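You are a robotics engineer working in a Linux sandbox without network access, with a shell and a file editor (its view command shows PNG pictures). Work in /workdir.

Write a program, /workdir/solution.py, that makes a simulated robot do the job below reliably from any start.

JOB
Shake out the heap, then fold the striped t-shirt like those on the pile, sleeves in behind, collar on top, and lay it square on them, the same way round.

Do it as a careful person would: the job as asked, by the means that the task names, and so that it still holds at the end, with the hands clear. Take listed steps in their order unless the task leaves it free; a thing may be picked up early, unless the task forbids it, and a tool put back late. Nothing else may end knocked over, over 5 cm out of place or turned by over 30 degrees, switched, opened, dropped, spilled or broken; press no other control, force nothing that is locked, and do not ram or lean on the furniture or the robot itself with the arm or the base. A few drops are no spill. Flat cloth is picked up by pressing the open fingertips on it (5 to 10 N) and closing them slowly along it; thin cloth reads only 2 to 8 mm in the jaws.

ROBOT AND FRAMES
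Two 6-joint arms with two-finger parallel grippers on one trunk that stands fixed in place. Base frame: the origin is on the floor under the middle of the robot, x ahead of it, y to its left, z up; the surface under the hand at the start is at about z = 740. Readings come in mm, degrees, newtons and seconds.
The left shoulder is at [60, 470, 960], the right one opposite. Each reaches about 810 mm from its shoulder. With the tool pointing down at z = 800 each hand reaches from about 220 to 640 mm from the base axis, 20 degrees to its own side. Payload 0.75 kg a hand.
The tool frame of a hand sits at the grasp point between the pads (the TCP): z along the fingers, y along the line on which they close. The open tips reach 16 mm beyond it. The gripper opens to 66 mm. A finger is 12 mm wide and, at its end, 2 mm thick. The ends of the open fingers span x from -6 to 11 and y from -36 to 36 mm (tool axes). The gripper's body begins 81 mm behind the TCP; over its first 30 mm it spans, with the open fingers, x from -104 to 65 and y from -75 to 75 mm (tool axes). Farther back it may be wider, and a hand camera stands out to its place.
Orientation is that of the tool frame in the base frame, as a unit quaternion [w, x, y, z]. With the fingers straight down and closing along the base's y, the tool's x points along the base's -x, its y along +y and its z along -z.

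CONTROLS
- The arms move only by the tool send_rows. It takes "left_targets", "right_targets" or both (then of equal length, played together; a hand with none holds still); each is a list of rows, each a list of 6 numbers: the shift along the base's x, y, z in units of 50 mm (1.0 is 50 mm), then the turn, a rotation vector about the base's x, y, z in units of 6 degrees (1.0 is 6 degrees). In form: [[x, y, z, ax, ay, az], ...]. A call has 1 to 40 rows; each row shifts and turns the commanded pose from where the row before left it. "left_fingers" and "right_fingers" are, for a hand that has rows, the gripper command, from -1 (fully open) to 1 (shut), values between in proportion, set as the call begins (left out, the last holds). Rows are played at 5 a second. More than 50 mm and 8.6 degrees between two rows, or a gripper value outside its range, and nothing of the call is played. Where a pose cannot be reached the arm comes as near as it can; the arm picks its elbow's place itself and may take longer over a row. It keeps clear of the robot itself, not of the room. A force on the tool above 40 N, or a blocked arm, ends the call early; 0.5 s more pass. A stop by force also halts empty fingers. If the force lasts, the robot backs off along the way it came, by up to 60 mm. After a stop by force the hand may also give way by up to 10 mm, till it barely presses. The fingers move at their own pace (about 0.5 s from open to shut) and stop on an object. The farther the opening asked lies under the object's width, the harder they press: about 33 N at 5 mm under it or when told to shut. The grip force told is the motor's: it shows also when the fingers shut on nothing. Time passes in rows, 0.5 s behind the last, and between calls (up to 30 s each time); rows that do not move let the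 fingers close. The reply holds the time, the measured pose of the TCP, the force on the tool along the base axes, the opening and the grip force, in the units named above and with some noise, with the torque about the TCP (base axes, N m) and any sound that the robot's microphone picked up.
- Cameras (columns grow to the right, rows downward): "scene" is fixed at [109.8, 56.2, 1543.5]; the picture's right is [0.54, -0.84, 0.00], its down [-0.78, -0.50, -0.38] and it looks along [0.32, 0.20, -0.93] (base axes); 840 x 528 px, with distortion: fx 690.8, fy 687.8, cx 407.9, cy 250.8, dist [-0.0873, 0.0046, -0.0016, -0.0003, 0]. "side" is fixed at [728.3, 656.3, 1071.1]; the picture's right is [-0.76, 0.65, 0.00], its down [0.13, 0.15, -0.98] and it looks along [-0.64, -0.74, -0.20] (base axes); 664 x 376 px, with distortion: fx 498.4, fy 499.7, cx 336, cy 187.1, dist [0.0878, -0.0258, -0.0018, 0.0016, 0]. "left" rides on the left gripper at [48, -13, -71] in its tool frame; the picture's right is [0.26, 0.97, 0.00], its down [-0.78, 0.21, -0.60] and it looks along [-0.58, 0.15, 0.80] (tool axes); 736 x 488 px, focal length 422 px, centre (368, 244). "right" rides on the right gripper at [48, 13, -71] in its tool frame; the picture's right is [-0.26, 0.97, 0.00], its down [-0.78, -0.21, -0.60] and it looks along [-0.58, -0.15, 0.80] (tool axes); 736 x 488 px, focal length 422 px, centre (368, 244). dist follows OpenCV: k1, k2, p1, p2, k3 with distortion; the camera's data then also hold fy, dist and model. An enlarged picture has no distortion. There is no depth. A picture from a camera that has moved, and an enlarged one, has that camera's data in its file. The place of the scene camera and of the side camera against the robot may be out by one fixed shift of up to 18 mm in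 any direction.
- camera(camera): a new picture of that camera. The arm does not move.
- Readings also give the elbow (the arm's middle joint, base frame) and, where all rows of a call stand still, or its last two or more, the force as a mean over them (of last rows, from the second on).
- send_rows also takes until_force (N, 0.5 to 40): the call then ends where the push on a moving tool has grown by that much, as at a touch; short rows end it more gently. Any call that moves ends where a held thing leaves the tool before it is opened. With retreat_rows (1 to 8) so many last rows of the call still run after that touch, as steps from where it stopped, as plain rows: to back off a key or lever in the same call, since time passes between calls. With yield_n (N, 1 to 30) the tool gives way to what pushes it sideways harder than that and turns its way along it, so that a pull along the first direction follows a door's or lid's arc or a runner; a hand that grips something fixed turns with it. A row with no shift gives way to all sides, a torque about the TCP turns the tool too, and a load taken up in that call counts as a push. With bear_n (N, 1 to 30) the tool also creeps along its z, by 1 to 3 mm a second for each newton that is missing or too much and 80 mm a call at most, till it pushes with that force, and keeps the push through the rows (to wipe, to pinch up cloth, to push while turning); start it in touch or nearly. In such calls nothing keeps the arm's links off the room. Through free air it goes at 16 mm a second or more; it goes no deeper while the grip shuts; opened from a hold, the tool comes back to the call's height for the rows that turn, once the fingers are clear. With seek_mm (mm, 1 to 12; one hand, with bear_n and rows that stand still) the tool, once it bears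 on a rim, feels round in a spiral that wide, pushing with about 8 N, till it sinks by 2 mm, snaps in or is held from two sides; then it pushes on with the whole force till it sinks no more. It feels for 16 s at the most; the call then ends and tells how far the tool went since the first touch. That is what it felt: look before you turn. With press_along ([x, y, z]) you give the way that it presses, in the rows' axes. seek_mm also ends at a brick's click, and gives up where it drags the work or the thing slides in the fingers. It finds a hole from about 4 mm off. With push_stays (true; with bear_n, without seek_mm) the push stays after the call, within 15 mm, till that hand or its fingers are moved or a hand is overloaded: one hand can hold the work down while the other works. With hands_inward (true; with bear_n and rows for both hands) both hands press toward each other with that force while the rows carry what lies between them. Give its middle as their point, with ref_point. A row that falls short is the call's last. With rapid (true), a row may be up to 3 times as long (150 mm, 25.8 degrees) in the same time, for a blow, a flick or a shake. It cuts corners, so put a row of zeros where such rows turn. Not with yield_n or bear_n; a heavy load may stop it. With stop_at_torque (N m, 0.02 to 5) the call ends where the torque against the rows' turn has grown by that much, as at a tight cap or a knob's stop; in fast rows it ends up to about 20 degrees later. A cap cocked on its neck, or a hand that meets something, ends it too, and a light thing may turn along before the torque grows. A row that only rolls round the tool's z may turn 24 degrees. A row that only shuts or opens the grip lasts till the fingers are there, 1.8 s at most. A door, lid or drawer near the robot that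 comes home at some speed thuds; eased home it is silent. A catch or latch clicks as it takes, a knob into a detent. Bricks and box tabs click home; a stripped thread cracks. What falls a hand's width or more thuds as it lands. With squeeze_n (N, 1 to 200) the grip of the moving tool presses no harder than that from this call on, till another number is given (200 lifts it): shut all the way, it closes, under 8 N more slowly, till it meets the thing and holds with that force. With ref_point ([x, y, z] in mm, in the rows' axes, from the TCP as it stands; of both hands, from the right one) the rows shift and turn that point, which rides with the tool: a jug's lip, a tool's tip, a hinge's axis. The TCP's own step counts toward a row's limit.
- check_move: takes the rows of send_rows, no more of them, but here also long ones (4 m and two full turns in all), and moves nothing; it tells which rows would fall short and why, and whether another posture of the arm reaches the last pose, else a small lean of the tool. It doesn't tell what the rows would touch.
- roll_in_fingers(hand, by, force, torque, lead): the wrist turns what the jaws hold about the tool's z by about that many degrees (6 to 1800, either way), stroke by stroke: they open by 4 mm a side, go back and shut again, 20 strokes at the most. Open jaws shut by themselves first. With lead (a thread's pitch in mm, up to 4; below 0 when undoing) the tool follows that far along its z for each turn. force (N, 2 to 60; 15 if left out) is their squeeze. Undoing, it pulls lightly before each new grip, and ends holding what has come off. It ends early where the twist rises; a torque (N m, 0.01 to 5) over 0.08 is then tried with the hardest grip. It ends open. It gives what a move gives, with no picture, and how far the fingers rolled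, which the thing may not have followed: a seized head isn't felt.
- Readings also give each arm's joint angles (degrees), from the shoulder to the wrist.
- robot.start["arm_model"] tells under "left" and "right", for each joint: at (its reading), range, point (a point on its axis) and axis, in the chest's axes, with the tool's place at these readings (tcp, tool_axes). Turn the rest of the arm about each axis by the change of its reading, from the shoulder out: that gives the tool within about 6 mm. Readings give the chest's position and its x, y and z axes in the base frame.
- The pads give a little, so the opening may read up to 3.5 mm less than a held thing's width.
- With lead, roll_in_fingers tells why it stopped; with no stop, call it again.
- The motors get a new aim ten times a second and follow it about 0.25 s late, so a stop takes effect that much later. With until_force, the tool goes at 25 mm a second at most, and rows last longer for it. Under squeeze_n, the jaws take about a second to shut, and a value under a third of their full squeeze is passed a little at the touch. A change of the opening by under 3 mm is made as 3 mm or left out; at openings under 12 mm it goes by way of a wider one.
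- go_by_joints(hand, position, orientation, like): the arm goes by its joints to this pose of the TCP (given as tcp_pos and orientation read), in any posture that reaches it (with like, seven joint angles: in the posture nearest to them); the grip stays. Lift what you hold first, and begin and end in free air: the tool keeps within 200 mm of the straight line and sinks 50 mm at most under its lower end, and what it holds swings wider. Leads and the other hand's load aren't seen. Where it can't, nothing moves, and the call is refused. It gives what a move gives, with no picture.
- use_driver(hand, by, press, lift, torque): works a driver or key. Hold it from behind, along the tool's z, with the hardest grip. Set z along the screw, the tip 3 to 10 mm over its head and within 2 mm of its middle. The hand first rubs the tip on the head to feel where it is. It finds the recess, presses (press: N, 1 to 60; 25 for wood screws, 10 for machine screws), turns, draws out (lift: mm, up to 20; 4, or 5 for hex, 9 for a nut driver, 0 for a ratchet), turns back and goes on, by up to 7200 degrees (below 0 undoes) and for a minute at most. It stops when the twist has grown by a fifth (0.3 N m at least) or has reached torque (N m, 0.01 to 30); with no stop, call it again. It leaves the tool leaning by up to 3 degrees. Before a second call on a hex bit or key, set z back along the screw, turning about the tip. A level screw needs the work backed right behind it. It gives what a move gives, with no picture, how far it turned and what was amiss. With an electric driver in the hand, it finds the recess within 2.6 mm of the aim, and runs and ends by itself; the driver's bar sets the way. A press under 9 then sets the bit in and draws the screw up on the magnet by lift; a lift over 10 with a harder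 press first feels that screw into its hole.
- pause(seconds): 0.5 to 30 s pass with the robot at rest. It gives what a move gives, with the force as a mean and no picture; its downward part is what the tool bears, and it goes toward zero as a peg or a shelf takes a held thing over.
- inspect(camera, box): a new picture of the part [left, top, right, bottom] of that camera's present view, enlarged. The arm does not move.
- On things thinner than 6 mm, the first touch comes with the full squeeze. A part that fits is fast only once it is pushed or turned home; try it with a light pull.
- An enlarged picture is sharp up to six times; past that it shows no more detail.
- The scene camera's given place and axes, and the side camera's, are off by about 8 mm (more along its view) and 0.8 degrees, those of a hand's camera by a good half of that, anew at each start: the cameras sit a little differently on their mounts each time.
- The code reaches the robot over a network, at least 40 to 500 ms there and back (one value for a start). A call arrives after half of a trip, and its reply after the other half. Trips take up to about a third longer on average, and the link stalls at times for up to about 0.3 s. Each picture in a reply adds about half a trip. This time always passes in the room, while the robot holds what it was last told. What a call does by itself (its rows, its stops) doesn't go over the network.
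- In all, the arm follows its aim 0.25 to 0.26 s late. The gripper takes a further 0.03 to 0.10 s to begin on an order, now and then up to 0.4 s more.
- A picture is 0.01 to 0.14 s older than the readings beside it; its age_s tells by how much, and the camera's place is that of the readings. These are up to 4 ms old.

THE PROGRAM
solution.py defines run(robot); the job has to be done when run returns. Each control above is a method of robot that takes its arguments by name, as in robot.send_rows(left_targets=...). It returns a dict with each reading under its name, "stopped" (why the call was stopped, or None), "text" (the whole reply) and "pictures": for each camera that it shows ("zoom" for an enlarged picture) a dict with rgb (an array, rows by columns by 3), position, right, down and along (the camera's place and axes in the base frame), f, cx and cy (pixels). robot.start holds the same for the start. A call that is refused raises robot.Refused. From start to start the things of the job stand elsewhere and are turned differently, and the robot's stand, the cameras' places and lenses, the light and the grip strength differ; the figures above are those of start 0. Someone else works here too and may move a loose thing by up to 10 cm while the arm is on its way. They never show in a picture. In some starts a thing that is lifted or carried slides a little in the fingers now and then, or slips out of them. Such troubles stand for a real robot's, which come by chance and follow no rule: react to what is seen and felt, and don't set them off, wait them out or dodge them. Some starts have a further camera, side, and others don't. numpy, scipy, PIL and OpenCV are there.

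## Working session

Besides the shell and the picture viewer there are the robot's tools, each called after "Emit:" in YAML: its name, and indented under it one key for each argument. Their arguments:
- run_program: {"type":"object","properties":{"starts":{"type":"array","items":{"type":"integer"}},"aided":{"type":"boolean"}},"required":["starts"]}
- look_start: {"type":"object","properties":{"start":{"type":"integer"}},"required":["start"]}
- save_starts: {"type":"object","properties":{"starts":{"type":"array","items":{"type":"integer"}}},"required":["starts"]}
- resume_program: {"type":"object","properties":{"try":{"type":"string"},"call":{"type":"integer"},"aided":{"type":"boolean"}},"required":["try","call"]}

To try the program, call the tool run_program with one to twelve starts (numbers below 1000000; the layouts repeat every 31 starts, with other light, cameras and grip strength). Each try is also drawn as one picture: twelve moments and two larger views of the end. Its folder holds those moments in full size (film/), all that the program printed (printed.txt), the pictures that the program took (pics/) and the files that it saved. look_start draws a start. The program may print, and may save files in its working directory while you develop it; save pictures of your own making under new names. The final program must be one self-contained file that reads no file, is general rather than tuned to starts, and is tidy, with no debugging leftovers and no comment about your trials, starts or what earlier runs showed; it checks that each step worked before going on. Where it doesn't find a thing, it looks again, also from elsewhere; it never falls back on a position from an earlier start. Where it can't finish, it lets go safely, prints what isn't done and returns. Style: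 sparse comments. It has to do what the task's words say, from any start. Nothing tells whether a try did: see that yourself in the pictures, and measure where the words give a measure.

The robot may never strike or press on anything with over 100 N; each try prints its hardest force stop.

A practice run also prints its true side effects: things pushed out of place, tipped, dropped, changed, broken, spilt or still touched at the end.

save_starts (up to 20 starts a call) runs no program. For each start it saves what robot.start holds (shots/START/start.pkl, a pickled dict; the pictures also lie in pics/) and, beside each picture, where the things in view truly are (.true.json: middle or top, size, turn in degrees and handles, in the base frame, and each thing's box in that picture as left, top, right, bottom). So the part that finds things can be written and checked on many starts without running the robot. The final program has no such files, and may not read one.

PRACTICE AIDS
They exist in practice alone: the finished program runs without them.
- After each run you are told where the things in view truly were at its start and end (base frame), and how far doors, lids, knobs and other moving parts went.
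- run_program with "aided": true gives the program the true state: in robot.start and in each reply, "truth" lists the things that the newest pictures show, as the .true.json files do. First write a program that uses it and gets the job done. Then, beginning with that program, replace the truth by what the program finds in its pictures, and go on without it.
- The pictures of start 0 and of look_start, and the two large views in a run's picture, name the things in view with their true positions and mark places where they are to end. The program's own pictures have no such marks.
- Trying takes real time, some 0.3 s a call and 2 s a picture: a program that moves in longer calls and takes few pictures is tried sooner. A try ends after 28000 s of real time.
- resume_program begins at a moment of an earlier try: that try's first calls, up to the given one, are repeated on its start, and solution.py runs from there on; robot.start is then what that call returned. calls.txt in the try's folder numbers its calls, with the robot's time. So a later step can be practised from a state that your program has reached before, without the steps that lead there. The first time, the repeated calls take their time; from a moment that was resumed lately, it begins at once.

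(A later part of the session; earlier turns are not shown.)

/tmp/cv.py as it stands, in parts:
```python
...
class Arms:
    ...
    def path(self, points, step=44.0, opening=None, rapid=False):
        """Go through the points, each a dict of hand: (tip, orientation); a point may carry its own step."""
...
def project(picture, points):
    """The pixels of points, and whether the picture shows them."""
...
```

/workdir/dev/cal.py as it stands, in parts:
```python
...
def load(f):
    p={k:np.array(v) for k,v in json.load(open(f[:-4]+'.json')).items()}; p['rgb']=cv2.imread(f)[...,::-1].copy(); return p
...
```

Emit:
run_program:
  starts: [18,34,124,125,128,131,135,136,138,139,143,150]
  aided: true

```text
start 18: the program ran to its end; ended at 271 s after 112 calls; force stops 0; side effects: none; picture: runs/024_start18/film.png
truly, at the start (base frame, mm): striped t-shirt middle [482.0, 136.0, 772.0], its own corners (two of the hem, then the upper outer ends) [[404.0, 121.0, 741.0], [475.0, 138.0, 741.0], [543.0, 44.0, 741.0], [418.0, 205.0, 741.0]], the middle of its top edge [568.0, 124.0, 745.0], 21% lying open; yo-yo middle [240.0, -270.0, 755.0], turned 90.0 degrees; folded red t-shirt middle [386.0, 500.0, 801.0], turned -106.0 degrees; folded grey t-shirt middle [388.0, 491.0, 780.0], turned -105.0 degrees; folded yellow t-shirt middle [389.0, 499.0, 759.0], turned -107.0 degrees; green shorts middle [423.0, -369.0, 768.0], its own corners (two of the hem, then the upper outer ends) [[377.0, -352.0, 741.0], [404.0, -461.0, 741.0], [454.0, -422.0, 743.0], [471.0, -385.0, 741.0]], the middle of its top edge [543.0, -380.0, 756.0], 25% lying open; t-shirt board middle [389.0, 498.0, 744.0], turned -106.0 degrees
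truly, at the end (base frame, mm): striped t-shirt middle [350.0, 523.0, 831.0], its own corners (two of the hem, then the upper outer ends) [[416.0, 505.0, 821.0], [378.0, 467.0, 819.0], [384.0, 494.0, 827.0], [384.0, 547.0, 828.0]], the middle of its top edge [467.0, 495.0, 813.0], 27% lying open; folded red t-shirt middle [361.0, 512.0, 801.0], turned -99.0 degrees; folded grey t-shirt middle [369.0, 500.0, 780.0], turned -99.0 degrees; folded yellow t-shirt middle [369.0, 512.0, 759.0], turned -101.0 degrees; t-shirt board middle [370.0, 513.0, 744.0], turned -101.0 degrees; green shorts middle [423.0, -369.0, 768.0], its own corners (two of the hem, then the upper outer ends) [[377.0, -352.0, 741.0], [404.0, -461.0, 741.0], [454.0, -422.0, 743.0], [471.0, -385.0, 741.0]], the middle of its top edge [543.0, -380.0, 756.0], 25% lying open; whistle middle [213.0, -391.0, 749.0], turned -98.0 degrees
put_pile_back: a move was cut short (out of reach)

start 34: the program ran to its end; ended at 284 s after 141 calls; force stops 0; side effects: none; picture: runs/024_start34/film.png
truly, at the start (base frame, mm): striped t-shirt middle [446.0, -142.0, 772.0], its own corners (two of the hem, then the upper outer ends) [[367.0, -148.0, 741.0], [439.0, -139.0, 741.0], [496.0, -241.0, 741.0], [390.0, -66.0, 741.0]], the middle of its top edge [530.0, -164.0, 745.0], 21% lying open; folded red t-shirt middle [420.0, 318.0, 801.0], turned -109.0 degrees; folded grey t-shirt middle [421.0, 311.0, 780.0], turned -108.0 degrees; folded yellow t-shirt middle [423.0, 318.0, 759.0], turned -110.0 degrees; t-shirt board middle [423.0, 316.0, 744.0], turned -109.0 degrees; yo-yo middle [290.0, -470.0, 755.0], turned 90.0 degrees
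truly, at the end (base frame, mm): striped t-shirt middle [362.0, 172.0, 758.0], its own corners (two of the hem, then the upper outer ends) [[432.0, 179.0, 747.0], [428.0, 97.0, 750.0], [396.0, 145.0, 744.0], [410.0, 195.0, 752.0]], the middle of its top edge [481.0, 124.0, 751.0], 25% lying open; whistle middle [263.0, -591.0, 749.0], turned -98.0 degrees; yo-yo middle [290.0, -470.0, 755.0], turned 90.0 degrees; green shorts middle [473.0, -569.0, 768.0], its own corners (two of the hem, then the upper outer ends) [[428.0, -552.0, 741.0], [454.0, -661.0, 741.0], [504.0, -622.0, 743.0], [521.0, -585.0, 741.0]], the middle of its top edge [593.0, -579.0, 756.0], 25% lying open; folded red t-shirt middle [425.0, 327.0, 801.0], turned -112.0 degrees; folded grey t-shirt middle [427.0, 320.0, 780.0], turned -108.0 degrees; folded yellow t-shirt middle [430.0, 327.0, 759.0], turned -109.0 degrees; t-shirt board middle [431.0, 328.0, 744.0], turned -107.0 degrees
stack: a move was cut short (out of reach)
stack: a move was cut short (out of reach)
stack: a move was cut short (out of reach)
Not done: the shirt is not folded on the pile, as a move was cut short (out of reach).

start 124: the program ran to its end; ended at 188 s after 76 calls; force stops 0; side effects: none; picture: runs/024_start124/film.png
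truly, at the start (base frame, mm): striped t-shirt middle [434.0, 156.0, 772.0], its own corners (two of the hem, then the upper outer ends) [[356.0, 174.0, 741.0], [428.0, 161.0, 741.0], [453.0, 47.0, 741.0], [403.0, 246.0, 741.0]], the middle of its top edge [507.0, 110.0, 745.0], 21% lying open; folded red t-shirt middle [388.0, 506.0, 801.0], turned -84.0 degrees; folded grey t-shirt middle [395.0, 507.0, 780.0], turned -83.0 degrees; folded yellow t-shirt middle [391.0, 507.0, 759.0], turned -85.0 degrees; t-shirt board middle [392.0, 506.0, 744.0], turned -84.0 degrees; yo-yo middle [240.0, -220.0, 755.0], turned 90.0 degrees; green shorts middle [423.0, -319.0, 768.0], its own corners (two of the hem, then the upper outer ends) [[377.0, -302.0, 741.0], [404.0, -411.0, 741.0], [454.0, -372.0, 743.0], [471.0, -335.0, 741.0]], the middle of its top edge [543.0, -330.0, 756.0], 25% lying open
truly, at the end (base frame, mm): striped t-shirt middle [369.0, 515.0, 828.0], its own corners (two of the hem, then the upper outer ends) [[436.0, 530.0, 833.0], [460.0, 494.0, 824.0], [430.0, 519.0, 841.0], [381.0, 539.0, 831.0]], the middle of its top edge [479.0, 527.0, 813.0], 29% lying open; folded red t-shirt middle [383.0, 515.0, 801.0], turned -88.0 degrees; folded grey t-shirt middle [395.0, 517.0, 780.0], turned -86.0 degrees; folded yellow t-shirt middle [391.0, 519.0, 759.0], turned -88.0 degrees; t-shirt board middle [393.0, 517.0, 744.0], turned -88.0 degrees; green shorts middle [423.0, -319.0, 768.0], its own corners (two of the hem, then the upper outer ends) [[377.0, -302.0, 741.0], [404.0, -411.0, 741.0], [454.0, -372.0, 743.0], [471.0, -335.0, 741.0]], the middle of its top edge [543.0, -330.0, 756.0], 25% lying open

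start 125: the program ran to its end; ended at 197 s after 84 calls; force stops 0; side effects: none; picture: runs/024_start125/film.png
truly, at the start (base frame, mm): striped t-shirt middle [457.0, -31.0, 772.0], its own corners (two of the hem, then the upper outer ends) [[379.0, -47.0, 741.0], [450.0, -29.0, 741.0], [519.0, -122.0, 741.0], [392.0, 37.0, 741.0]], the middle of its top edge [543.0, -43.0, 745.0], 20% lying open; folded red t-shirt middle [328.0, 321.0, 801.0], turned -112.0 degrees; folded grey t-shirt middle [328.0, 316.0, 780.0], turned -111.0 degrees; folded yellow t-shirt middle [331.0, 320.0, 759.0], turned -113.0 degrees; t-shirt board middle [331.0, 319.0, 744.0], turned -112.0 degrees; yo-yo middle [240.0, -420.0, 755.0], turned 90.0 degrees
truly, at the end (base frame, mm): striped t-shirt middle [323.0, 319.0, 828.0], its own corners (two of the hem, then the upper outer ends) [[360.0, 293.0, 814.0], [355.0, 259.0, 820.0], [364.0, 277.0, 812.0], [364.0, 311.0, 822.0]], the middle of its top edge [436.0, 301.0, 813.0], 29% lying open; green shorts middle [423.0, -519.0, 768.0], its own corners (two of the hem, then the upper outer ends) [[377.0, -502.0, 741.0], [404.0, -611.0, 741.0], [454.0, -572.0, 743.0], [471.0, -535.0, 741.0]], the middle of its top edge [543.0, -530.0, 756.0], 25% lying open; whistle middle [213.0, -541.0, 749.0], turned -98.0 degrees; yo-yo middle [240.0, -420.0, 755.0], turned 90.0 degrees; folded red t-shirt middle [339.0, 318.0, 801.0], turned -112.0 degrees; folded grey t-shirt middle [343.0, 315.0, 780.0], turned -111.0 degrees; folded yellow t-shirt middle [346.0, 319.0, 759.0], turned -112.0 degrees; t-shirt board middle [349.0, 320.0, 744.0], turned -111.0 degrees

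start 128: the program ran to its end; ended at 213 s after 93 calls; force stops 0; side effects: none; picture: runs/024_start128/film.png
truly, at the start (base frame, mm): striped t-shirt middle [432.0, 158.0, 772.0], its own corners (two of the hem, then the upper outer ends) [[355.0, 141.0, 741.0], [425.0, 160.0, 741.0], [497.0, 68.0, 741.0], [366.0, 225.0, 741.0]], the middle of its top edge [519.0, 149.0, 745.0], 20% lying open; folded red t-shirt middle [385.0, 489.0, 801.0], turned -106.0 degrees; yo-yo middle [240.0, -270.0, 755.0], turned 90.0 degrees; folded grey t-shirt middle [387.0, 480.0, 780.0], turned -105.0 degrees; folded yellow t-shirt middle [388.0, 489.0, 759.0], turned -107.0 degrees; t-shirt board middle [388.0, 487.0, 744.0], turned -106.0 degrees; green shorts middle [423.0, -369.0, 768.0], its own corners (two of the hem, then the upper outer ends) [[377.0, -352.0, 741.0], [404.0, -461.0, 741.0], [454.0, -422.0, 743.0], [471.0, -385.0, 741.0]], the middle of its top edge [543.0, -380.0, 756.0], 25% lying open; whistle middle [213.0, -391.0, 749.0], turned -98.0 degrees
truly, at the end (base frame, mm): striped t-shirt middle [379.0, 513.0, 829.0], its own corners (two of the hem, then the upper outer ends) [[443.0, 480.0, 818.0], [416.0, 431.0, 818.0], [423.0, 473.0, 822.0], [425.0, 511.0, 836.0]], the middle of its top edge [496.0, 486.0, 815.0], 28% lying open; folded red t-shirt middle [388.0, 503.0, 801.0], turned -107.0 degrees; folded grey t-shirt middle [396.0, 498.0, 780.0], turned -107.0 degrees; folded yellow t-shirt middle [397.0, 505.0, 759.0], turned -109.0 degrees; t-shirt board middle [399.0, 503.0, 744.0], turned -108.0 degrees; green shorts middle [423.0, -369.0, 768.0], its own corners (two of the hem, then the upper outer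 ends) [[377.0, -352.0, 741.0], [404.0, -461.0, 741.0], [454.0, -422.0, 743.0], [471.0, -385.0, 741.0]], the middle of its top edge [543.0, -380.0, 756.0], 25% lying open; whistle middle [213.0, -391.0, 749.0], turned -98.0 degrees

start 131: the program ran to its end; ended at 208 s after 95 calls; force stops 0; side effects: none; picture: runs/024_start131/film.png
truly, at the start (base frame, mm): striped t-shirt middle [498.0, -81.0, 772.0], its own corners (two of the hem, then the upper outer ends) [[419.0, -89.0, 741.0], [491.0, -78.0, 741.0], [551.0, -178.0, 741.0], [440.0, -7.0, 741.0]], the middle of its top edge [582.0, -101.0, 745.0], 20% lying open; folded red t-shirt middle [373.0, 263.0, 801.0], turned -89.0 degrees; folded grey t-shirt middle [379.0, 259.0, 780.0], turned -89.0 degrees; folded yellow t-shirt middle [376.0, 263.0, 759.0], turned -90.0 degrees; t-shirt board middle [376.0, 262.0, 744.0], turned -90.0 degrees; yo-yo middle [290.0, -470.0, 755.0], turned 90.0 degrees
truly, at the end (base frame, mm): striped t-shirt middle [333.0, 277.0, 831.0], its own corners (two of the hem, then the upper outer ends) [[396.0, 294.0, 833.0], [408.0, 240.0, 825.0], [374.0, 238.0, 825.0], [367.0, 298.0, 834.0]], the middle of its top edge [457.0, 261.0, 813.0], 25% lying open; yo-yo middle [290.0, -470.0, 755.0], turned 90.0 degrees; whistle middle [263.0, -591.0, 749.0], turned -98.0 degrees; green shorts middle [473.0, -569.0, 768.0], its own corners (two of the hem, then the upper outer ends) [[428.0, -552.0, 741.0], [454.0, -661.0, 741.0], [504.0, -622.0, 743.0], [521.0, -585.0, 741.0]], the middle of its top edge [593.0, -579.0, 756.0], 25% lying open; folded red t-shirt middle [353.0, 273.0, 801.0], turned -88.0 degrees; folded grey t-shirt middle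 [363.0, 269.0, 780.0], turned -87.0 degrees

start 135: the program ran to its end; ended at 122 s after 65 calls; force stops 0; side effects: none; picture: runs/024_start135/film.png
truly, at the start (base frame, mm): striped t-shirt middle [429.0, 144.0, 772.0], its own corners (two of the hem, then the upper outer ends) [[355.0, 171.0, 741.0], [425.0, 150.0, 741.0], [435.0, 33.0, 741.0], [410.0, 236.0, 741.0]], the middle of its top edge [497.0, 89.0, 745.0], 21% lying open; yo-yo middle [240.0, -170.0, 755.0], turned 90.0 degrees; green shorts middle [423.0, -269.0, 768.0], its own corners (two of the hem, then the upper outer ends) [[378.0, -252.0, 741.0], [404.0, -361.0, 741.0], [454.0, -322.0, 743.0], [471.0, -285.0, 741.0]], the middle of its top edge [543.0, -279.0, 756.0], 25% lying open; folded red t-shirt middle [324.0, 598.0, 801.0], turned -94.0 degrees; folded grey t-shirt middle [328.0, 591.0, 780.0], turned -94.0 degrees; folded yellow t-shirt middle [327.0, 598.0, 759.0], turned -95.0 degrees; whistle middle [213.0, -291.0, 749.0], turned -98.0 degrees; t-shirt board middle [328.0, 597.0, 744.0], turned -95.0 degrees
truly, at the end (base frame, mm): striped t-shirt middle [451.0, 19.0, 748.0], its own corners (two of the hem, then the upper outer ends) [[277.0, 188.0, 742.0], [258.0, -125.0, 746.0], [530.0, -221.0, 759.0], [535.0, 216.0, 749.0]], the middle of its top edge [452.0, -6.0, 742.0], 67% lying open; folded red t-shirt middle [324.0, 598.0, 801.0], turned -94.0 degrees; folded grey t-shirt middle [328.0, 591.0, 780.0], turned -94.0 degrees; folded yellow t-shirt middle [327.0, 598.0, 759.0], turned -95.0 degrees; t-shirt board middle [328.0, 597.0, 744.0], turned -95.0 degrees; green shorts middle [427.0, -266.0, 767.0], its own corners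 (two of the hem, then the upper outer ends) [[378.0, -251.0, 741.0], [405.0, -361.0, 741.0], [458.0, -319.0, 743.0], [477.0, -282.0, 741.0]], the middle of its top edge [551.0, -277.0, 755.0], 26% lying open
shake_out: the hem does not lie open
shake_out: the hem does not lie open
shake_out: the hem does not lie open
Not done: the shirt is not folded on the pile, as the hem does not lie open.

start 136: the program ran to its end; ended at 174 s after 78 calls; force stops 0; side effects: none; picture: runs/024_start136/film.png
truly, at the start (base frame, mm): striped t-shirt middle [440.0, -25.0, 772.0], its own corners (two of the hem, then the upper outer ends) [[369.0, -61.0, 741.0], [432.0, -25.0, 741.0], [525.0, -96.0, 741.0], [359.0, 23.0, 741.0]], the middle of its top edge [526.0, -12.0, 745.0], 20% lying open; folded red t-shirt middle [361.0, 336.0, 801.0], turned -114.0 degrees; folded grey t-shirt middle [361.0, 333.0, 780.0], turned -114.0 degrees; folded yellow t-shirt middle [364.0, 335.0, 759.0], turned -115.0 degrees; t-shirt board middle [364.0, 334.0, 744.0], turned -114.0 degrees; yo-yo middle [240.0, -420.0, 755.0], turned 90.0 degrees; green shorts middle [423.0, -519.0, 768.0], its own corners (two of the hem, then the upper outer ends) [[377.0, -502.0, 741.0], [404.0, -611.0, 741.0], [454.0, -572.0, 743.0], [471.0, -535.0, 741.0]], the middle of its top edge [543.0, -530.0, 756.0], 25% lying open
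truly, at the end (base frame, mm): striped t-shirt middle [378.0, 354.0, 829.0], its own corners (two of the hem, then the upper outer ends) [[440.0, 348.0, 830.0], [426.0, 286.0, 826.0], [417.0, 342.0, 823.0], [422.0, 378.0, 841.0]], the middle of its top edge [476.0, 316.0, 813.0], 26% lying open; green shorts middle [423.0, -519.0, 768.0], its own corners (two of the hem, then the upper outer ends) [[377.0, -502.0, 741.0], [404.0, -611.0, 741.0], [454.0, -572.0, 743.0], [471.0, -535.0, 741.0]], the middle of its top edge [543.0, -530.0, 756.0], 25% lying open; whistle middle [213.0, -541.0, 749.0], turned -98.0 degrees; folded red t-shirt middle [394.0, 335.0, 801.0], turned -112.0 degrees; yo-yo middle [240.0, -420.0, 755.0], turned 90.0 degrees; folded grey t-shirt middle [394.0, 331.0, 780.0], turned -112.0 degrees; folded yellow t-shirt middle [397.0, 335.0, 759.0], turned -113.0 degrees; t-shirt board middle [398.0, 334.0, 744.0], turned -113.0 degrees

start 138: the program ran to its end; ended at 262 s after 105 calls; force stops 0; side effects: none; picture: runs/024_start138/film.png
truly, at the start (base frame, mm): striped t-shirt middle [441.0, 166.0, 772.0], its own corners (two of the hem, then the upper outer ends) [[369.0, 132.0, 741.0], [434.0, 167.0, 741.0], [524.0, 92.0, 741.0], [362.0, 217.0, 741.0]], the middle of its top edge [528.0, 176.0, 745.0], 20% lying open; folded red t-shirt middle [328.0, 558.0, 801.0], turned -97.0 degrees; yo-yo middle [240.0, -220.0, 755.0], turned 90.0 degrees; folded grey t-shirt middle [331.0, 548.0, 780.0], turned -97.0 degrees; folded yellow t-shirt middle [331.0, 558.0, 759.0], turned -98.0 degrees; t-shirt board middle [331.0, 557.0, 744.0], turned -97.0 degrees; green shorts middle [423.0, -319.0, 768.0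], its own corners (two of the hem, then the upper outer ends) [[377.0, -302.0, 741.0], [404.0, -411.0, 741.0], [454.0, -372.0, 743.0], [471.0, -335.0, 741.0]], the middle of its top edge [543.0, -330.0, 756.0], 25% lying open; whistle middle [213.0, -341.0, 749.0], turned -98.0 degrees
truly, at the end (base frame, mm): striped t-shirt middle [331.0, 532.0, 828.0], its own corners (two of the hem, then the upper outer ends) [[410.0, 565.0, 819.0], [404.0, 479.0, 814.0], [350.0, 504.0, 837.0], [358.0, 576.0, 831.0]], the middle of its top edge [448.0, 516.0, 817.0], 25% lying open; folded red t-shirt middle [331.0, 573.0, 801.0], turned -94.0 degrees; folded grey t-shirt middle [341.0, 560.0, 780.0], turned -98.0 degrees; folded yellow t-shirt middle [342.0, 570.0, 759.0], turned -100.0 degrees; t-shirt board middle [343.0, 566.0, 744.0], turned -99.0 degrees; green shorts middle [423.0, -319.0, 768.0], its own corners (two of the hem, then the upper outer ends) [[377.0, -302.0, 741.0], [404.0, -411.0, 741.0], [454.0, -372.0, 743.0], [471.0, -335.0, 741.0]], the middle of its top edge [543.0, -330.0, 756.0], 25% lying open; whistle middle [213.0, -341.0, 749.0], turned -98.0 degrees

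start 139: the program ran to its end; ended at 258 s after 118 calls; force stops 3, the hardest at 55 N; side effects: none; picture: runs/024_start139/film.png
truly, at the start (base frame, mm): striped t-shirt middle [468.0, 139.0, 772.0], its own corners (two of the hem, then the upper outer ends) [[390.0, 155.0, 741.0], [463.0, 144.0, 741.0], [491.0, 31.0, 741.0], [434.0, 228.0, 741.0]], the middle of its top edge [544.0, 96.0, 745.0], 21% lying open; yo-yo middle [240.0, -170.0, 755.0], turned 90.0 degrees; green shorts middle [423.0, -269.0, 768.0], its own corners (two of the hem, then the upper outer ends) [[377.0, -252.0, 741.0], [404.0, -361.0, 741.0], [454.0, -322.0, 743.0], [471.0, -285.0, 741.0]], the middle of its top edge [543.0, -280.0, 756.0], 25% lying open; folded red t-shirt middle [388.0, 566.0, 801.0], turned -107.0 degrees; whistle middle [213.0, -291.0, 749.0], turned -98.0 degrees; folded grey t-shirt middle [390.0, 557.0, 780.0], turned -106.0 degrees; folded yellow t-shirt middle [391.0, 565.0, 759.0], turned -108.0 degrees; t-shirt board middle [391.0, 564.0, 744.0], turned -107.0 degrees
truly, at the end (base frame, mm): striped t-shirt middle [364.0, 556.0, 831.0], its own corners (two of the hem, then the upper outer ends) [[437.0, 544.0, 821.0], [405.0, 482.0, 816.0], [381.0, 539.0, 838.0], [411.0, 549.0, 833.0]], the middle of its top edge [474.0, 528.0, 813.0], 26% lying open; folded red t-shirt middle [375.0, 553.0, 801.0], turned -96.0 degrees; folded grey t-shirt middle [381.0, 545.0, 780.0], turned -96.0 degrees; folded yellow t-shirt middle [380.0, 555.0, 759.0], turned -98.0 degrees; t-shirt board middle [386.0, 554.0, 744.0], turned -98.0 degrees; green shorts middle [423.0, -269.0, 768.0], its own corners (two of the hem,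 then the upper outer ends) [[377.0, -252.0, 741.0], [404.0, -361.0, 741.0], [454.0, -322.0, 743.0], [471.0, -285.0, 741.0]], the middle of its top edge [543.0, -280.0, 756.0], 25% lying open
put_pile_back: a move was cut short (stopped in row 15 (left hand): the force on the tool passed its limit at 40 N (the readings are from after the stop); the commanded pose is now the measured one)
put_pile_back: a move was cut short (stopped in row 3 (left hand): the force on the tool passed its limit at 50 N (the readings are from after the stop); the commanded pose is now the measured one)
put_pile_back: a move was cut short (stopped in row 3 (left hand): the force on the tool passed its limit at 55 N (the readings are from after the stop); the commanded pose is now the measured one)
Not done: the pile is not back in its place, as a move was cut short (stopped in row 3 (left hand): the force on the tool passed its limit at 55 N (the readings are from after the stop); the commanded pose is now the measured one).

start 143: the program ran to its end; ended at 106 s after 54 calls; force stops 0; side effects: none; picture: runs/024_start143/film.png
truly, at the start (base frame, mm): striped t-shirt middle [460.0, 116.0, 772.0], its own corners (two of the hem, then the upper outer ends) [[389.0, 80.0, 741.0], [452.0, 116.0, 741.0], [545.0, 45.0, 741.0], [379.0, 164.0, 741.0]], the middle of its top edge [546.0, 129.0, 745.0], 21% lying open; folded red t-shirt middle [335.0, 478.0, 801.0], turned -102.0 degrees; folded grey t-shirt middle [337.0, 467.0, 780.0], turned -102.0 degrees; folded yellow t-shirt middle [338.0, 478.0, 759.0], turned -103.0 degrees; t-shirt board middle [338.0, 477.0, 744.0], turned -102.0 degrees; yo-yo middle [240.0, -270.0, 755.0], turned 90.0 degrees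; green shorts middle [423.0, -369.0, 768.0], its own corners (two of the hem, then the upper outer ends) [[377.0, -352.0, 741.0], [404.0, -461.0, 741.0], [454.0, -422.0, 743.0], [471.0, -385.0, 741.0]], the middle of its top edge [543.0, -380.0, 756.0], 25% lying open
truly, at the end (base frame, mm): striped t-shirt middle [457.0, 32.0, 749.0], its own corners (two of the hem, then the upper outer ends) [[282.0, 192.0, 742.0], [265.0, -111.0, 751.0], [536.0, -205.0, 748.0], [527.0, 207.0, 751.0]], the middle of its top edge [437.0, 18.0, 742.0], 66% lying open; folded red t-shirt middle [335.0, 478.0, 801.0], turned -102.0 degrees; folded grey t-shirt middle [337.0, 467.0, 780.0], turned -102.0 degrees; folded yellow t-shirt middle [338.0, 478.0, 759.0], turned -103.0 degrees; t-shirt board middle [338.0, 477.0, 744.0], turned -102.0 degrees; green shorts middle [423.0, -369.0, 768.0], its own corners (two of the hem, then the upper outer ends) [[377.0, -352.0, 741.0], [404.0, -461.0, 741.0], [454.0, -422.0, 743.0], [471.0, -385.0, 741.0]], the middle of its top edge [543.0, -380.0, 756.0], 25% lying open
shake_out: the hem does not lie open
shake_out: the shirt is not where it was seen
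shake_out: the shirt is not where it was seen
Not done: the shirt is not folded on the pile, as the shirt is not where it was seen.

start 150: the program ran to its end; ended at 322 s after 167 calls; force stops 7, the hardest at 40 N; side effects: none; picture: runs/024_start150/film.png
truly, at the start (base frame, mm): striped t-shirt middle [454.0, 227.0, 772.0], its own corners (two of the hem, then the upper outer ends) [[377.0, 206.0, 741.0], [447.0, 229.0, 741.0], [522.0, 140.0, 741.0], [385.0, 291.0, 741.0]], the middle of its top edge [541.0, 221.0, 745.0], 20% lying open; folded red t-shirt middle [361.0, 568.0, 801.0], turned -74.0 degrees; folded grey t-shirt middle [367.0, 566.0, 780.0], turned -74.0 degrees; yo-yo middle [240.0, -170.0, 755.0], turned 90.0 degrees; folded yellow t-shirt middle [363.0, 568.0, 759.0], turned -75.0 degrees; t-shirt board middle [364.0, 568.0, 744.0], turned -74.0 degrees; green shorts middle [423.0, -269.0, 768.0], its own corners (two of the hem, then the upper outer ends) [[377.0, -252.0, 741.0], [404.0, -361.0, 741.0], [454.0, -322.0, 743.0], [471.0, -285.0, 741.0]], the middle of its top edge [543.0, -280.0, 756.0], 25% lying open; whistle middle [213.0, -291.0, 749.0], turned -98.0 degrees
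truly, at the end (base frame, mm): striped t-shirt middle [430.0, 3.0, 750.0], its own corners (two of the hem, then the upper outer ends) [[207.0, 23.0, 742.0], [222.0, 0.0, 742.0], [533.0, -101.0, 749.0], [498.0, 69.0, 747.0]], the middle of its top edge [614.0, -19.0, 742.0], 49% lying open; folded red t-shirt middle [332.0, 615.0, 801.0], turned -76.0 degrees; folded grey t-shirt middle [343.0, 614.0, 780.0], turned -75.0 degrees; folded yellow t-shirt middle [340.0, 616.0, 759.0], turned -77.0 degrees; t-shirt board middle [345.0, 611.0, 744.0], turned -77.0 degrees; green shorts middle [423.0, -269.0, 768.0], its own corners (two of the hem, then the upper outer ends) [[377.0, -252.0, 741.0], [404.0, -361.0, 741.0], [454.0, -322.0, 743.0], [471.0, -285.0, 741.0]], the middle of its top edge [543.0, -280.0, 756.0], 25% lying open
fold_side: the fingers did not catch the cloth
fetch_pile: a move was cut short (stopped in row 25 (left hand): the force on the tool passed its limit at 40 N (the readings are from after the stop); the commanded pose is now the measured one)
fetch_pile: a move was cut short (stopped in row 4 (left hand): the force on the tool passed its limit at 40 N (the readings are from after the stop); the commanded pose is now the measured one)
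fetch_pile: a move was cut short (stopped in row 5 (left hand): the force on the tool passed its limit at 40 N (the readings are from after the stop); the commanded pose is now the measured one)
fetch_pile: a move was cut short (stopped in row 4 (left hand): the force on the tool passed its limit at 40 N (the readings are from after the stop); the commanded pose is now the measured one)
Not done: the shirt is not folded on the pile, as a move was cut short (stopped in row 4 (left hand): the force on the tool passed its limit at 40 N (the readings are from after the stop); the commanded pose is now the measured one).
put_pile_back: a move was cut short (stopped in row 4 (left hand): the force on the tool passed its limit at 40 N (the readings are from after the stop); the commanded pose is now the measured one)
put_pile_back: a move was cut short (stopped in row 5 (left hand): the force on the tool passed its limit at 40 N (the readings are from after the stop); the commanded pose is now the measured one)
put_pile_back: a move was cut short (stopped in row 8 (left hand): the force on the tool passed its limit at 40 N (the readings are from after the stop); the commanded pose is now the measured one)
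Not done: the pile is not back in its place, as a move was cut short (stopped in row 8 (left hand): the force on the tool passed its limit at 40 N (the readings are from after the stop); the commanded pose is now the measured one).
```

```bash
cd /workdir; SC=0.4 python3 dev/show2.py 024 18,124,125,128,131,136,138,139,34 strip,bundle,end 2; for s in 18 34 124 125 128 131 136 138 139; do echo "== $s $(awk '/^strip/{f=1} /^up/{f=0} f&&/^shut/' runs/024_start$s/log.txt | grep -o 'w[0-9.]*' | tr '\n' ' ')"; grep -E '^BUNDLE|back|TROUBLE' runs/024_start$s/log.txt | cut -c1-150; done
```

```text
== 18 w7.8 w5.2 w7.8 w3.7 
BUNDLE (369,206 @-0.7) x -109.0 121.0 y -98.0 90.0 fill 0.88 [90. 85. 85. 86. 88.] [-84. -87. -97. -94. -96.]
TROUBLE put_pile_back a move was cut short (out of reach)
  back (376,503 @-14.6) reckoned (376,503 @-14.6) seen (360,520 @-14.6)
== 34 w8.0 w7.0 
TROUBLE stack a move was cut short (out of reach)
TROUBLE stack a move was cut short (out of reach)
TROUBLE stack a move was cut short (out of reach)
  back (405,323 @-15.5) reckoned (407,319 @-16.1) seen (406,319 @-16.3)
== 124 w7.8 w6.2 
BUNDLE (338,237 @-0.5) x -117.0 116.0 y -101.0 106.0 fill 0.84 [ 97.  97. 100. 102. 100.] [-101.  -99.  -96.  -96.  -90.]
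  back (383,522 @4.4) reckoned (383,522 @4.4) seen (373,526 @4.4)
== 125 w7.3 w7.0 
BUNDLE (323,213 @1.3) x -120.0 113.0 y -96.0 109.0 fill 0.82 [ 90.  97. 104. 109.  90.] [-96. -95. -90. -85. -74.]
  back (340,321 @-24.9) reckoned (340,321 @-24.9) seen (334,328 @-24.9)
== 128 w6.9 w6.3 
BUNDLE (338,223 @-5.0) x -110.0 117.0 y -97.0 105.0 fill 0.84 [ 91.  90.  99. 105.  97.] [-82. -80. -90. -96. -91.]
  back (398,493 @-19.9) reckoned (398,493 @-19.9) seen (402,515 @-19.9)
== 131 w5.2 w4.0 w7.6 w5.0 
BUNDLE (345,232 @1.0) x -100.0 121.0 y -96.0 97.0 fill 0.82 [-14.  92.  97.  94.  90.] [-88. -88. -91. -96. -94.]
  back (350,268 @-2.6) reckoned (350,268 @-2.6) seen (351,289 @-2.6)
== 136 w6.0 w6.8 
BUNDLE (365,245 @1.7) x -122.0 105.0 y -90.0 116.0 fill 0.83 [ 99. 106. 114. 113.  96.] [-85. -88. -82. -75. -72.]
  back (379,354 @-23.3) reckoned (379,354 @-23.3) seen (380,361 @-23.3)
== 138 w6.2 w6.6 
BUNDLE (339,220 @2.8) x -106.0 110.0 y -116.0 87.0 fill 0.82 [87. 81. 77. 76. 69.] [ -85.  -97. -114. -116.  -97.]
  back (343,558 @-10.3) reckoned (343,558 @-10.3) seen (349,534 @-10.3)
== 139 w5.4 w4.4 w5.4 w8.2 
BUNDLE (358,209 @4.5) x -108.0 122.0 y -88.0 99.0 fill 0.85 [89. 88. 92. 96. 98.] [-84. -83. -83. -87. -87.]
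TROUBLE put_pile_back a move was cut short (stopped in row 15 (left hand): the force on the tool passed its limit at 40 N (the readings are from after
  back (394,573 @-20.1) reckoned (394,573 @-20.1) seen (388,541 @-20.1)
TROUBLE put_pile_back a move was cut short (stopped in row 3 (left hand): the force on the tool passed its limit at 50 N (the readings are from after 
  back (394,573 @-20.1) reckoned (394,573 @-20.1) seen (388,541 @-20.1)
TROUBLE put_pile_back a move was cut short (stopped in row 3 (left hand): the force on the tool passed its limit at 55 N (the readings are from after 
```

View /workdir/view/m.jpg

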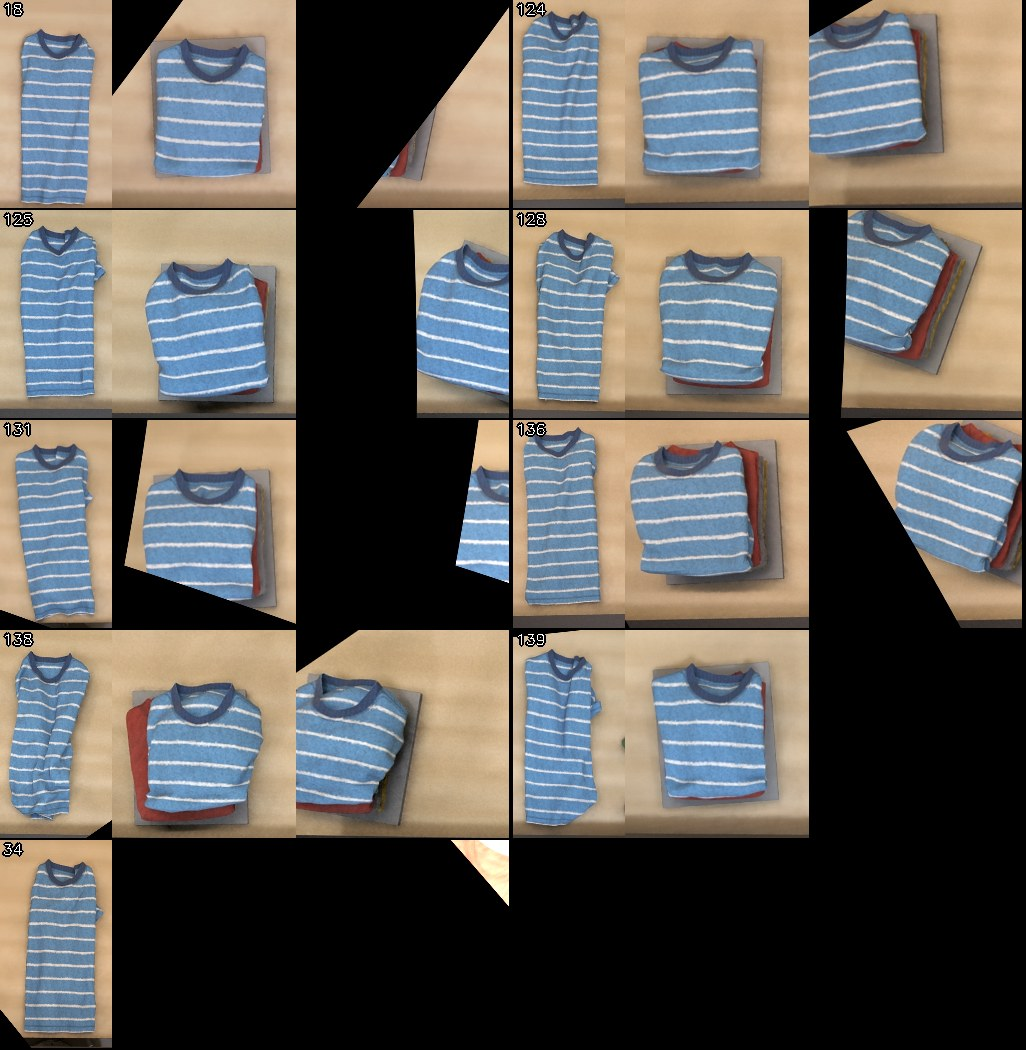

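```bash
cd /workdir; f(){ echo "=== $1"; awk "/$2/{f=1} f" runs/024_start$1/log.txt | grep -v '^    hem' | grep -E "$3" | cut -c1-${5:-200} | head -$4; }; f 34 '^strip' 'pile|push|!!|\[.(st|row|the)|outline' 14 260; f 138 '^strip' 'pile|push|outline|placed' 14; f 150 '^strip' 'pile|push|!!' 16; f 139 '^BUNDLE' 'pile|push|!!' 12; f 18 '^strip' 'pile|push|!!|^    \[' 22 240
```

```text
=== 34
  pile None None ([422.0, 384.0, 801.0], -6.0)
  pile [ 380.  520. 1150.] (413,364 @0.1) ([422.0, 384.0, 801.0], -6.0)
  pile [ 413.  364. 1071.] (403,373 @1.1) ([422.0, 384.0, 801.0], -6.0)
  push (403,373 @1.1) travel -156 turn -1 drift -52 offset 39 -> (353,216 @-0.0)
pushed t=153.1 real=988 l:[384. 324. 743.] e[-7.  3.  6.] F[-5.  4. -1.] w65.9 r:[ 330. -560. 1082.] e[-0.  0.  2.] F[ 3. -0. -1.] w22.1
  pile None (365,214 @-10.7) None
  outline (644,-12 @-2.3) hem 218.0 last 616.0 [85. 87. 87. 82. 75.] [ -89.  -86.  -84. -100.  -77.]
!! t=176.1 real=1295 l:[399. 256. 923.] e[113. -31.  90.] F[13. -2. -3.] w6.1 r:[400. 155. 915.] e[134. -21.  82.] F[13. 22.  2.] w7.0
  outline (490,-29 @-10.9) hem 252.0 last 458.0 [nan nan 80. 81. 74.] [ nan  nan -89. -86. -86.]
!! t=199.2 real=1459 l:[279.  74. 750.] e[-0.  3. 17.] F[ 0. -2.  7.] w62.1 r:[261. -35. 763.] e[ 3.  0. 30.] F[2. 3. 4.] w61.8
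  outline (480,-18 @-8.0) hem 236.0 last 450.0 [nan nan 87. 83. 78.] [ nan  nan -86. -89. -85.]
!! t=221.8 real=1602 l:[264.  75. 749.] e[-0.  2. 16.] F[ 0. -2.  6.] w62.1 r:[252. -34. 765.] e[ 2.  0. 32.] F[4. 2. 4.] w61.8
  push (365,214 @-10.7) travel 114 turn -5 drift 14 offset -24 -> (405,323 @-15.5)
pushed t=248.3 real=1735 l:[356. 214. 748.] e[  1. -14.  11.] F[  6. -14.  20.] w65.6 r:[ 328. -559. 1077.] e[-2.  1. -3.] F[-7.  1. -4.] w45.1
=== 138
  pile None (343,558 @-10.3) ([328.0, 558.0, 801.0], -7.0)
  push (343,558 @-10.3) travel -34 turn 10 drift 0 offset -70 -> (340,524 @0.0)
pushed t=142.7 real=1194 l:[274. 636. 741.] e[3. 8. 4.] F[ 7. 16.  2.] w66.0 r:[ 333. -560. 1086.] e[ 3. -0.  6.] F[ 4. -1. -2.] w22.4
  pile None (336,516 @-5.3) ([324.0, 515.0, 801.0], -1.0)
  push (336,516 @-5.3) travel -284 turn 5 drift 20 offset -12 -> (343,232 @0.0)
pushed t=160.5 real=1219 l:[329. 341. 742.] e[-3.  4.  5.] F[-10.   7.   8.] w66.0 r:[ 332. -561. 1088.] e[ 2. -1.  8.] F[ 4. -1. -0.] w22.4
  pile None (293,225 @-2.2) ([299.0, 227.0, 801.0], -5.0)
  push (293,225 @-2.2) travel 80 turn 1 drift 26 offset -17 -> (321,304 @-1.1)
pushed t=177.2 real=1306 l:[304. 191. 743.] e[ 1. -9.  6.] F[  7. -15.  10.] w66.0 r:[ 332. -560. 1089.] e[ 2. -0.  9.] F[ 4. -1.  0.] w22.4
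  pile None (314,316 @-5.5) ([319.0, 309.0, 801.0], -1.0)
  push (314,316 @-5.5) travel -82 turn 6 drift 27 offset -53 -> (337,232 @0.0)
pushed t=192.5 real=1369 l:[284. 341. 742.] e[-0.  4.  5.] F[-8.  8.  7.] w66.0 r:[ 331. -560. 1089.] e[ 1. -0.  9.] F[ 2.  0. -1.] w22.4
  pile None (339,220 @2.8) ([330.0, 223.0, 801.0], 0.0)
  outline (637,-3 @-15.0) hem 240.0 last 606.0 [47. 69. 86. 79. 71.] [ -55.  -73.  -73.  -93. -101.]
=== 150
  pile None (357,578 @14.0) ([361.0, 568.0, 801.0], 16.0)
  push (357,578 @14.0) travel -46 turn -14 drift 0 offset 70 -> (362,532 @0.0)
pushed t=164.2 real=1453 l:[429. 653. 741.] e[-3. 16.  4.] F[10. 14.  1.] w65.5 r:[ 330. -559. 1074.] e[ 0.  1. -6.] F[ 3. -2. -3.] w22.4
  pile None (356,537 @2.7) ([358.0, 527.0, 801.0], 4.0)
  push (356,537 @2.7) travel -319 turn -3 drift -14 offset 7 -> (350,218 @0.0)
!! t=180.6 real=1477 l:[360. 403. 741.] e[ 3. 81.  4.] F[ 2. -0.  1.] w65.7 r:[ 330. -558. 1076.] e[-0.  2. -4.] F[-2.  2. -1.] w22.4
TROUBLE fetch_pile a move was cut short (stopped in row 25 (left hand): the force on the tool passed its limit at 40 N (the readings are from after the stop); the commanded pose is now the measured on
  pile None (355,287 @7.2) ([355.0, 287.0, 801.0], 3.0)
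  push (355,287 @7.2) travel -69 turn -7 drift -10 offset 40 -> (350,218 @-0.0)
!! t=200.4 real=1502 l:[381. 427. 741.] e[ -9. 105.   4.] F[-3. -1.  8.] w65.1 r:[ 330. -560. 1075.] e[-0.  0. -5.] F[3. 0. 4.] w45.4
TROUBLE fetch_pile a move was cut short (stopped in row 4 (left hand): the force on the tool passed its limit at 40 N (the readings are from after the stop); the commanded pose is now the measured one
  pile None (355,287 @7.1) ([355.0, 287.0, 801.0], 3.0)
  push (355,287 @7.1) travel -69 turn -7 drift -10 offset 40 -> (350,218 @0.0)
!! t=220.2 real=1529 l:[383. 420. 741.] e[-7. 98.  4.] F[ 0. -3.  2.] w65.6 r:[ 330. -559. 1075.] e[ 0.  1. -5.] F[1. 0. 2.] w45.4
TROUBLE fetch_pile a move was cut short (stopped in row 5 (left hand): the force on the tool passed its limit at 40 N (the readings are from after the stop); the commanded pose is now the measured one
  pile None (355,287 @7.1) ([355.0, 287.0, 801.0], 3.0)
=== 139
  push (358,209 @4.5) travel 280 turn 0 drift 47 offset -19 -> (383,492 @4.5)
pushed t=203.7 real=1788 l:[370. 371. 742.] e[ -2. -16.   5.] F[  6. -17.  10.] w66.0 r:[ 328. -560. 1091.] e[-2.  0. 11.] F[-4.  3. -4.] w25.8
  push (383,492 @4.5) travel 81 turn -25 drift 0 offset -70 -> (394,573 @-20.1)
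!! t=216.0 real=1840 l:[293. 455. 743.] e[  1. -44.   6.] F[-6.  3.  3.] w66.0 r:[ 328. -560. 1091.] e[-2. -0. 11.] F[-4.  1. -4.] w25.8
TROUBLE put_pile_back a move was cut short (stopped in row 15 (left hand): the force on the tool passed its limit at 40 N (the readings are from after the stop); the commanded pose is now the measured
  pile None (388,541 @-20.1) ([375.0, 553.0, 801.0], -6.0)
  push (394,573 @-20.1) travel 32 turn 0 drift -5 offset 19 -> (400,604 @-20.1)
!! t=233.1 real=1865 l:[360. 424. 742.] e[-22. -76.   5.] F[ 4. -0.  7.] w66.0 r:[ 330. -560. 1079.] e[-0.  0. -1.] F[ 3. -1.  4.] w44.5
TROUBLE put_pile_back a move was cut short (stopped in row 3 (left hand): the force on the tool passed its limit at 50 N (the readings are from after the stop); the commanded pose is now the measured 
  pile None (388,541 @-20.1) ([375.0, 553.0, 801.0], -6.0)
  push (394,573 @-20.1) travel 32 turn 0 drift -5 offset 19 -> (400,604 @-20.1)
!! t=249.1 real=1885 l:[360. 426. 742.] e[-21. -74.   5.] F[-0. -3. 12.] w66.0 r:[ 329. -560. 1078.] e[-1.  0. -2.] F[-2.  2. -3.] w44.5
=== 18
  pile None None ([386.0, 500.0, 801.0], -16.0)
  pile [ 380.  520. 1150.] (394,511 @-18.4) ([386.0, 500.0, 801.0], -16.0)
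  pile [ 394.  511. 1071.] (376,503 @-14.6) ([386.0, 500.0, 801.0], -16.0)
  push (376,503 @-14.6) travel -48 turn 15 drift 0 offset -70 -> (369,456 @0.0)
pushed t=154.2 real=1220 l:[296. 560. 741.] e[-4. -0.  4.] F[ 8.  6. -5.] w65.9 r:[ 332. -559. 1088.] e[2. 1. 8.] F[ 4. -2. -1.] w21.8
  pile None None ([387.0, 450.0, 801.0], -2.0)
  pile [ 380.  520. 1150.] (391,463 @-4.6) ([387.0, 450.0, 801.0], -2.0)
  pile [ 391.  463. 1071.] (390,454 @3.0) ([387.0, 450.0, 801.0], -2.0)
  push (390,454 @3.0) travel -242 turn -3 drift -47 offset 25 -> (350,210 @-0.0)
pushed t=178.3 real=1258 l:[370. 318. 743.] e[-5.  4.  6.] F[-9.  7.  6.] w65.9 r:[ 331. -559. 1090.] e[ 1.  1. 10.] F[ 3. -2.  1.] w21.8
  pile None (369,206 @-0.7) None
  push (369,206 @-0.7) travel 252 turn 0 drift -3 offset 1 -> (369,458 @-0.7)
pushed t=235.9 real=1720 l:[367. 342. 741.] e[ -2. -11.   4.] F[  7. -16.   7.] w65.9 r:[ 328. -561. 1093.] e[-2. -1. 13.] F[-4.  2. -4.] w25.5
  push (369,458 @-0.7) travel 46 turn -14 drift -0 offset -69 -> (376,503 @-14.6)
pushed t=248.1 real=1760 l:[280. 417. 741.] e[-2. -3.  4.] F[  6. -12.   2.] w65.9 r:[ 328. -561. 1093.] e[-2. -1. 13.] F[-2.  2. -1.] w25.5
!! t=252.4 real=1770 l:[308. 427. 916.] e[-85. -97. -55.] F[-0. -0. -9.] w65.9 r:[ 328. -561. 1093.] e[-2. -1. 13.] F[-2.  1. -1.] w25.5
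    ['left hand out of reach, approached as far as the arm can: row 9 (row 9: joint 6 at its end (1 is at the shoulder); short by 7.0 mm and 8.0 degrees)']
TROUBLE put_pile_back a move was cut short (out of reach)
  pile [ 394.  511. 1071.] (360,520 @-14.6) ([361.0, 512.0, 801.0], -9.0)
```

```bash
cd /workdir; for s in 135 143; do echo "== $s"; grep -E 'corners|ends|peek|TROUBLE' runs/024_start$s/log.txt | cut -c1-170 | head -12; done; SC=0.5 python3 dev/show2.py 024 135,143,150,138 heap,first,second,half 1
```

```text
== 135
  ends {'left': array([408., 248., 740.]), 'right': array([434.,   8., 740.])} (-400.0, np.float64(520.0)) 29500
  peek left [408. 248. 740.] [-2.  7.  0.] True
  peek right [434.   8. 740.] [ 4. 17.  0.] False
  corners {'left': array([287., 161., 740.]), 'right': array([283., -77., 740.])} 93400.0 (-400.0, np.float64(524.0))
TROUBLE shake_out the hem does not lie open
  ends {'left': array([565., 201., 740.]), 'right': array([ 540., -239.,  740.])} (-400.0, np.float64(520.0)) 92548
  peek left [565. 201. 740.] [-11.  -4.   0.] True
  peek right [ 540. -239.  740.] [-7.  4.  0.] False
  corners {'left': array([293., 185., 740.]), 'right': array([278., -74., 740.])} 96244.0 (-400.0, np.float64(524.0))
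TROUBLE shake_out the hem does not lie open
  ends {'left': array([547., 231., 740.]), 'right': array([ 539., -236.,  740.])} (-400.0, np.float64(520.0)) 95424
  peek left [547. 231. 740.] [-9.  3.  0.] True
== 143
  ends {'left': array([348., 190., 740.]), 'right': array([546.,  46., 740.])} (-400.0, np.float64(410.0)) 29448
  ends {'left': array([346., 192., 740.]), 'right': array([458., -24., 740.])} (-400.0, np.float64(410.0)) 34992
  peek left [346. 192. 740.] [  7. -18.   0.] True
  peek right [458. -24. 740.] [ 12. -17.   0.] False
  corners {'left': array([276., 206., 740.]), 'right': array([258., -53., 740.])} 84952.0 (-400.0, np.float64(412.0))
TROUBLE shake_out the hem does not lie open
  ends {'left': array([533., 244., 740.]), 'right': array([547., -97., 740.])} (-400.0, np.float64(410.0)) 84192
  peek left [533. 244. 740.] [-17. -32.   0.] False
  peek right [547. -97. 740.] [ 11. -62.   0.] False
TROUBLE shake_out the shirt is not where it was seen
  ends {'left': array([533., 244., 740.]), 'right': array([547., -97., 740.])} (-400.0, np.float64(410.0)) 84192
  peek left [533. 244. 740.] [-15. -32.   0.] False
```

View /workdir/view/m.jpg

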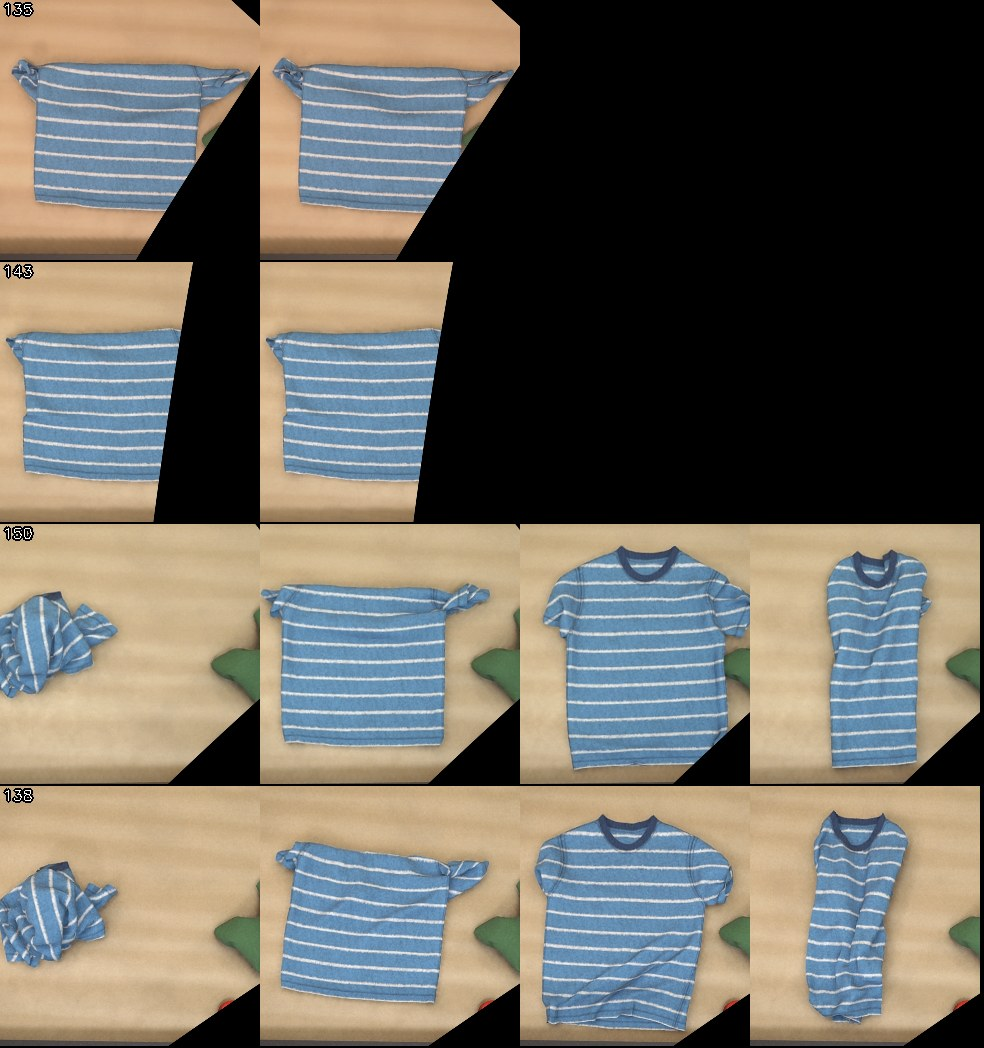

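```bash
cd /workdir; cat > /tmp/cov.py <<'E'
import json,glob,sys,re
sys.path.insert(0,'/tmp')
from cv import *
cams={}
for f in glob.glob('/workdir/runs/*/pics/000_scene.json')+glob.glob('/workdir/shots/*/pics/*scene.json'):
    n=int(re.search(r'(?:_start|shots/)(\d+)',f).group(1))
    if n in cams: continue
    p={k:np.array(v) for k,v in json.load(open(f)).items()}; p['rgb']=cv2.imread(f[:-5]+'.png'); cams[n]=p
print(len(cams))
pts={'hemL':(260,170,745),'hemR':(260,-170,745),'hem0':(205,0,745),'nearL':(210,100,745),'nearR':(210,-100,745),'midL':(410,100,745),'midR':(410,-100,745),'collar':(645,0,745),'farL':(620,100,745),'farR':(620,-100,745),'slvR':(530,-230,745),'slvL':(530,230,745),'bNL':(225,320,830),'bNR':(225,110,830),'bFL':(470,320,830),'bFR':(470,110,830)}
for k,x in pts.items():
    miss=[n for n,p in sorted(cams.items()) if not project(p,np.array([x],float))[2][0]]
    print(k,len(miss),miss[:22])
P=np.array([p['position'] for p in cams.values()]); print(P.min(0),P.max(0))
E
python3 /tmp/cov.py
```

```text
82
hemL 2 [29, 34]
hemR 4 [15, 104, 135, 143]
hem0 1 [15]
nearL 2 [29, 34]
nearR 5 [0, 15, 104, 135, 143]
midL 0 []
midR 1 [143]
collar 19 [2, 3, 7, 8, 16, 17, 28, 37, 38, 58, 59, 73, 75, 87, 94, 96, 115, 116, 120]
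farL 18 [2, 7, 8, 16, 33, 38, 52, 58, 59, 67, 73, 75, 87, 94, 96, 115, 116, 120]
farR 18 [2, 3, 6, 8, 16, 17, 28, 37, 38, 58, 59, 73, 75, 87, 96, 115, 116, 120]
slvR 11 [3, 6, 8, 17, 28, 37, 58, 73, 75, 116, 143]
slvL 7 [33, 52, 59, 67, 87, 94, 115]
bNL 6 [24, 29, 34, 65, 69, 131]
bNR 2 [29, 34]
bFL 8 [18, 33, 34, 52, 65, 67, 94, 131]
bFR 0 []
[  67. -246. 1536.] [ 687.  252. 1869.]
```

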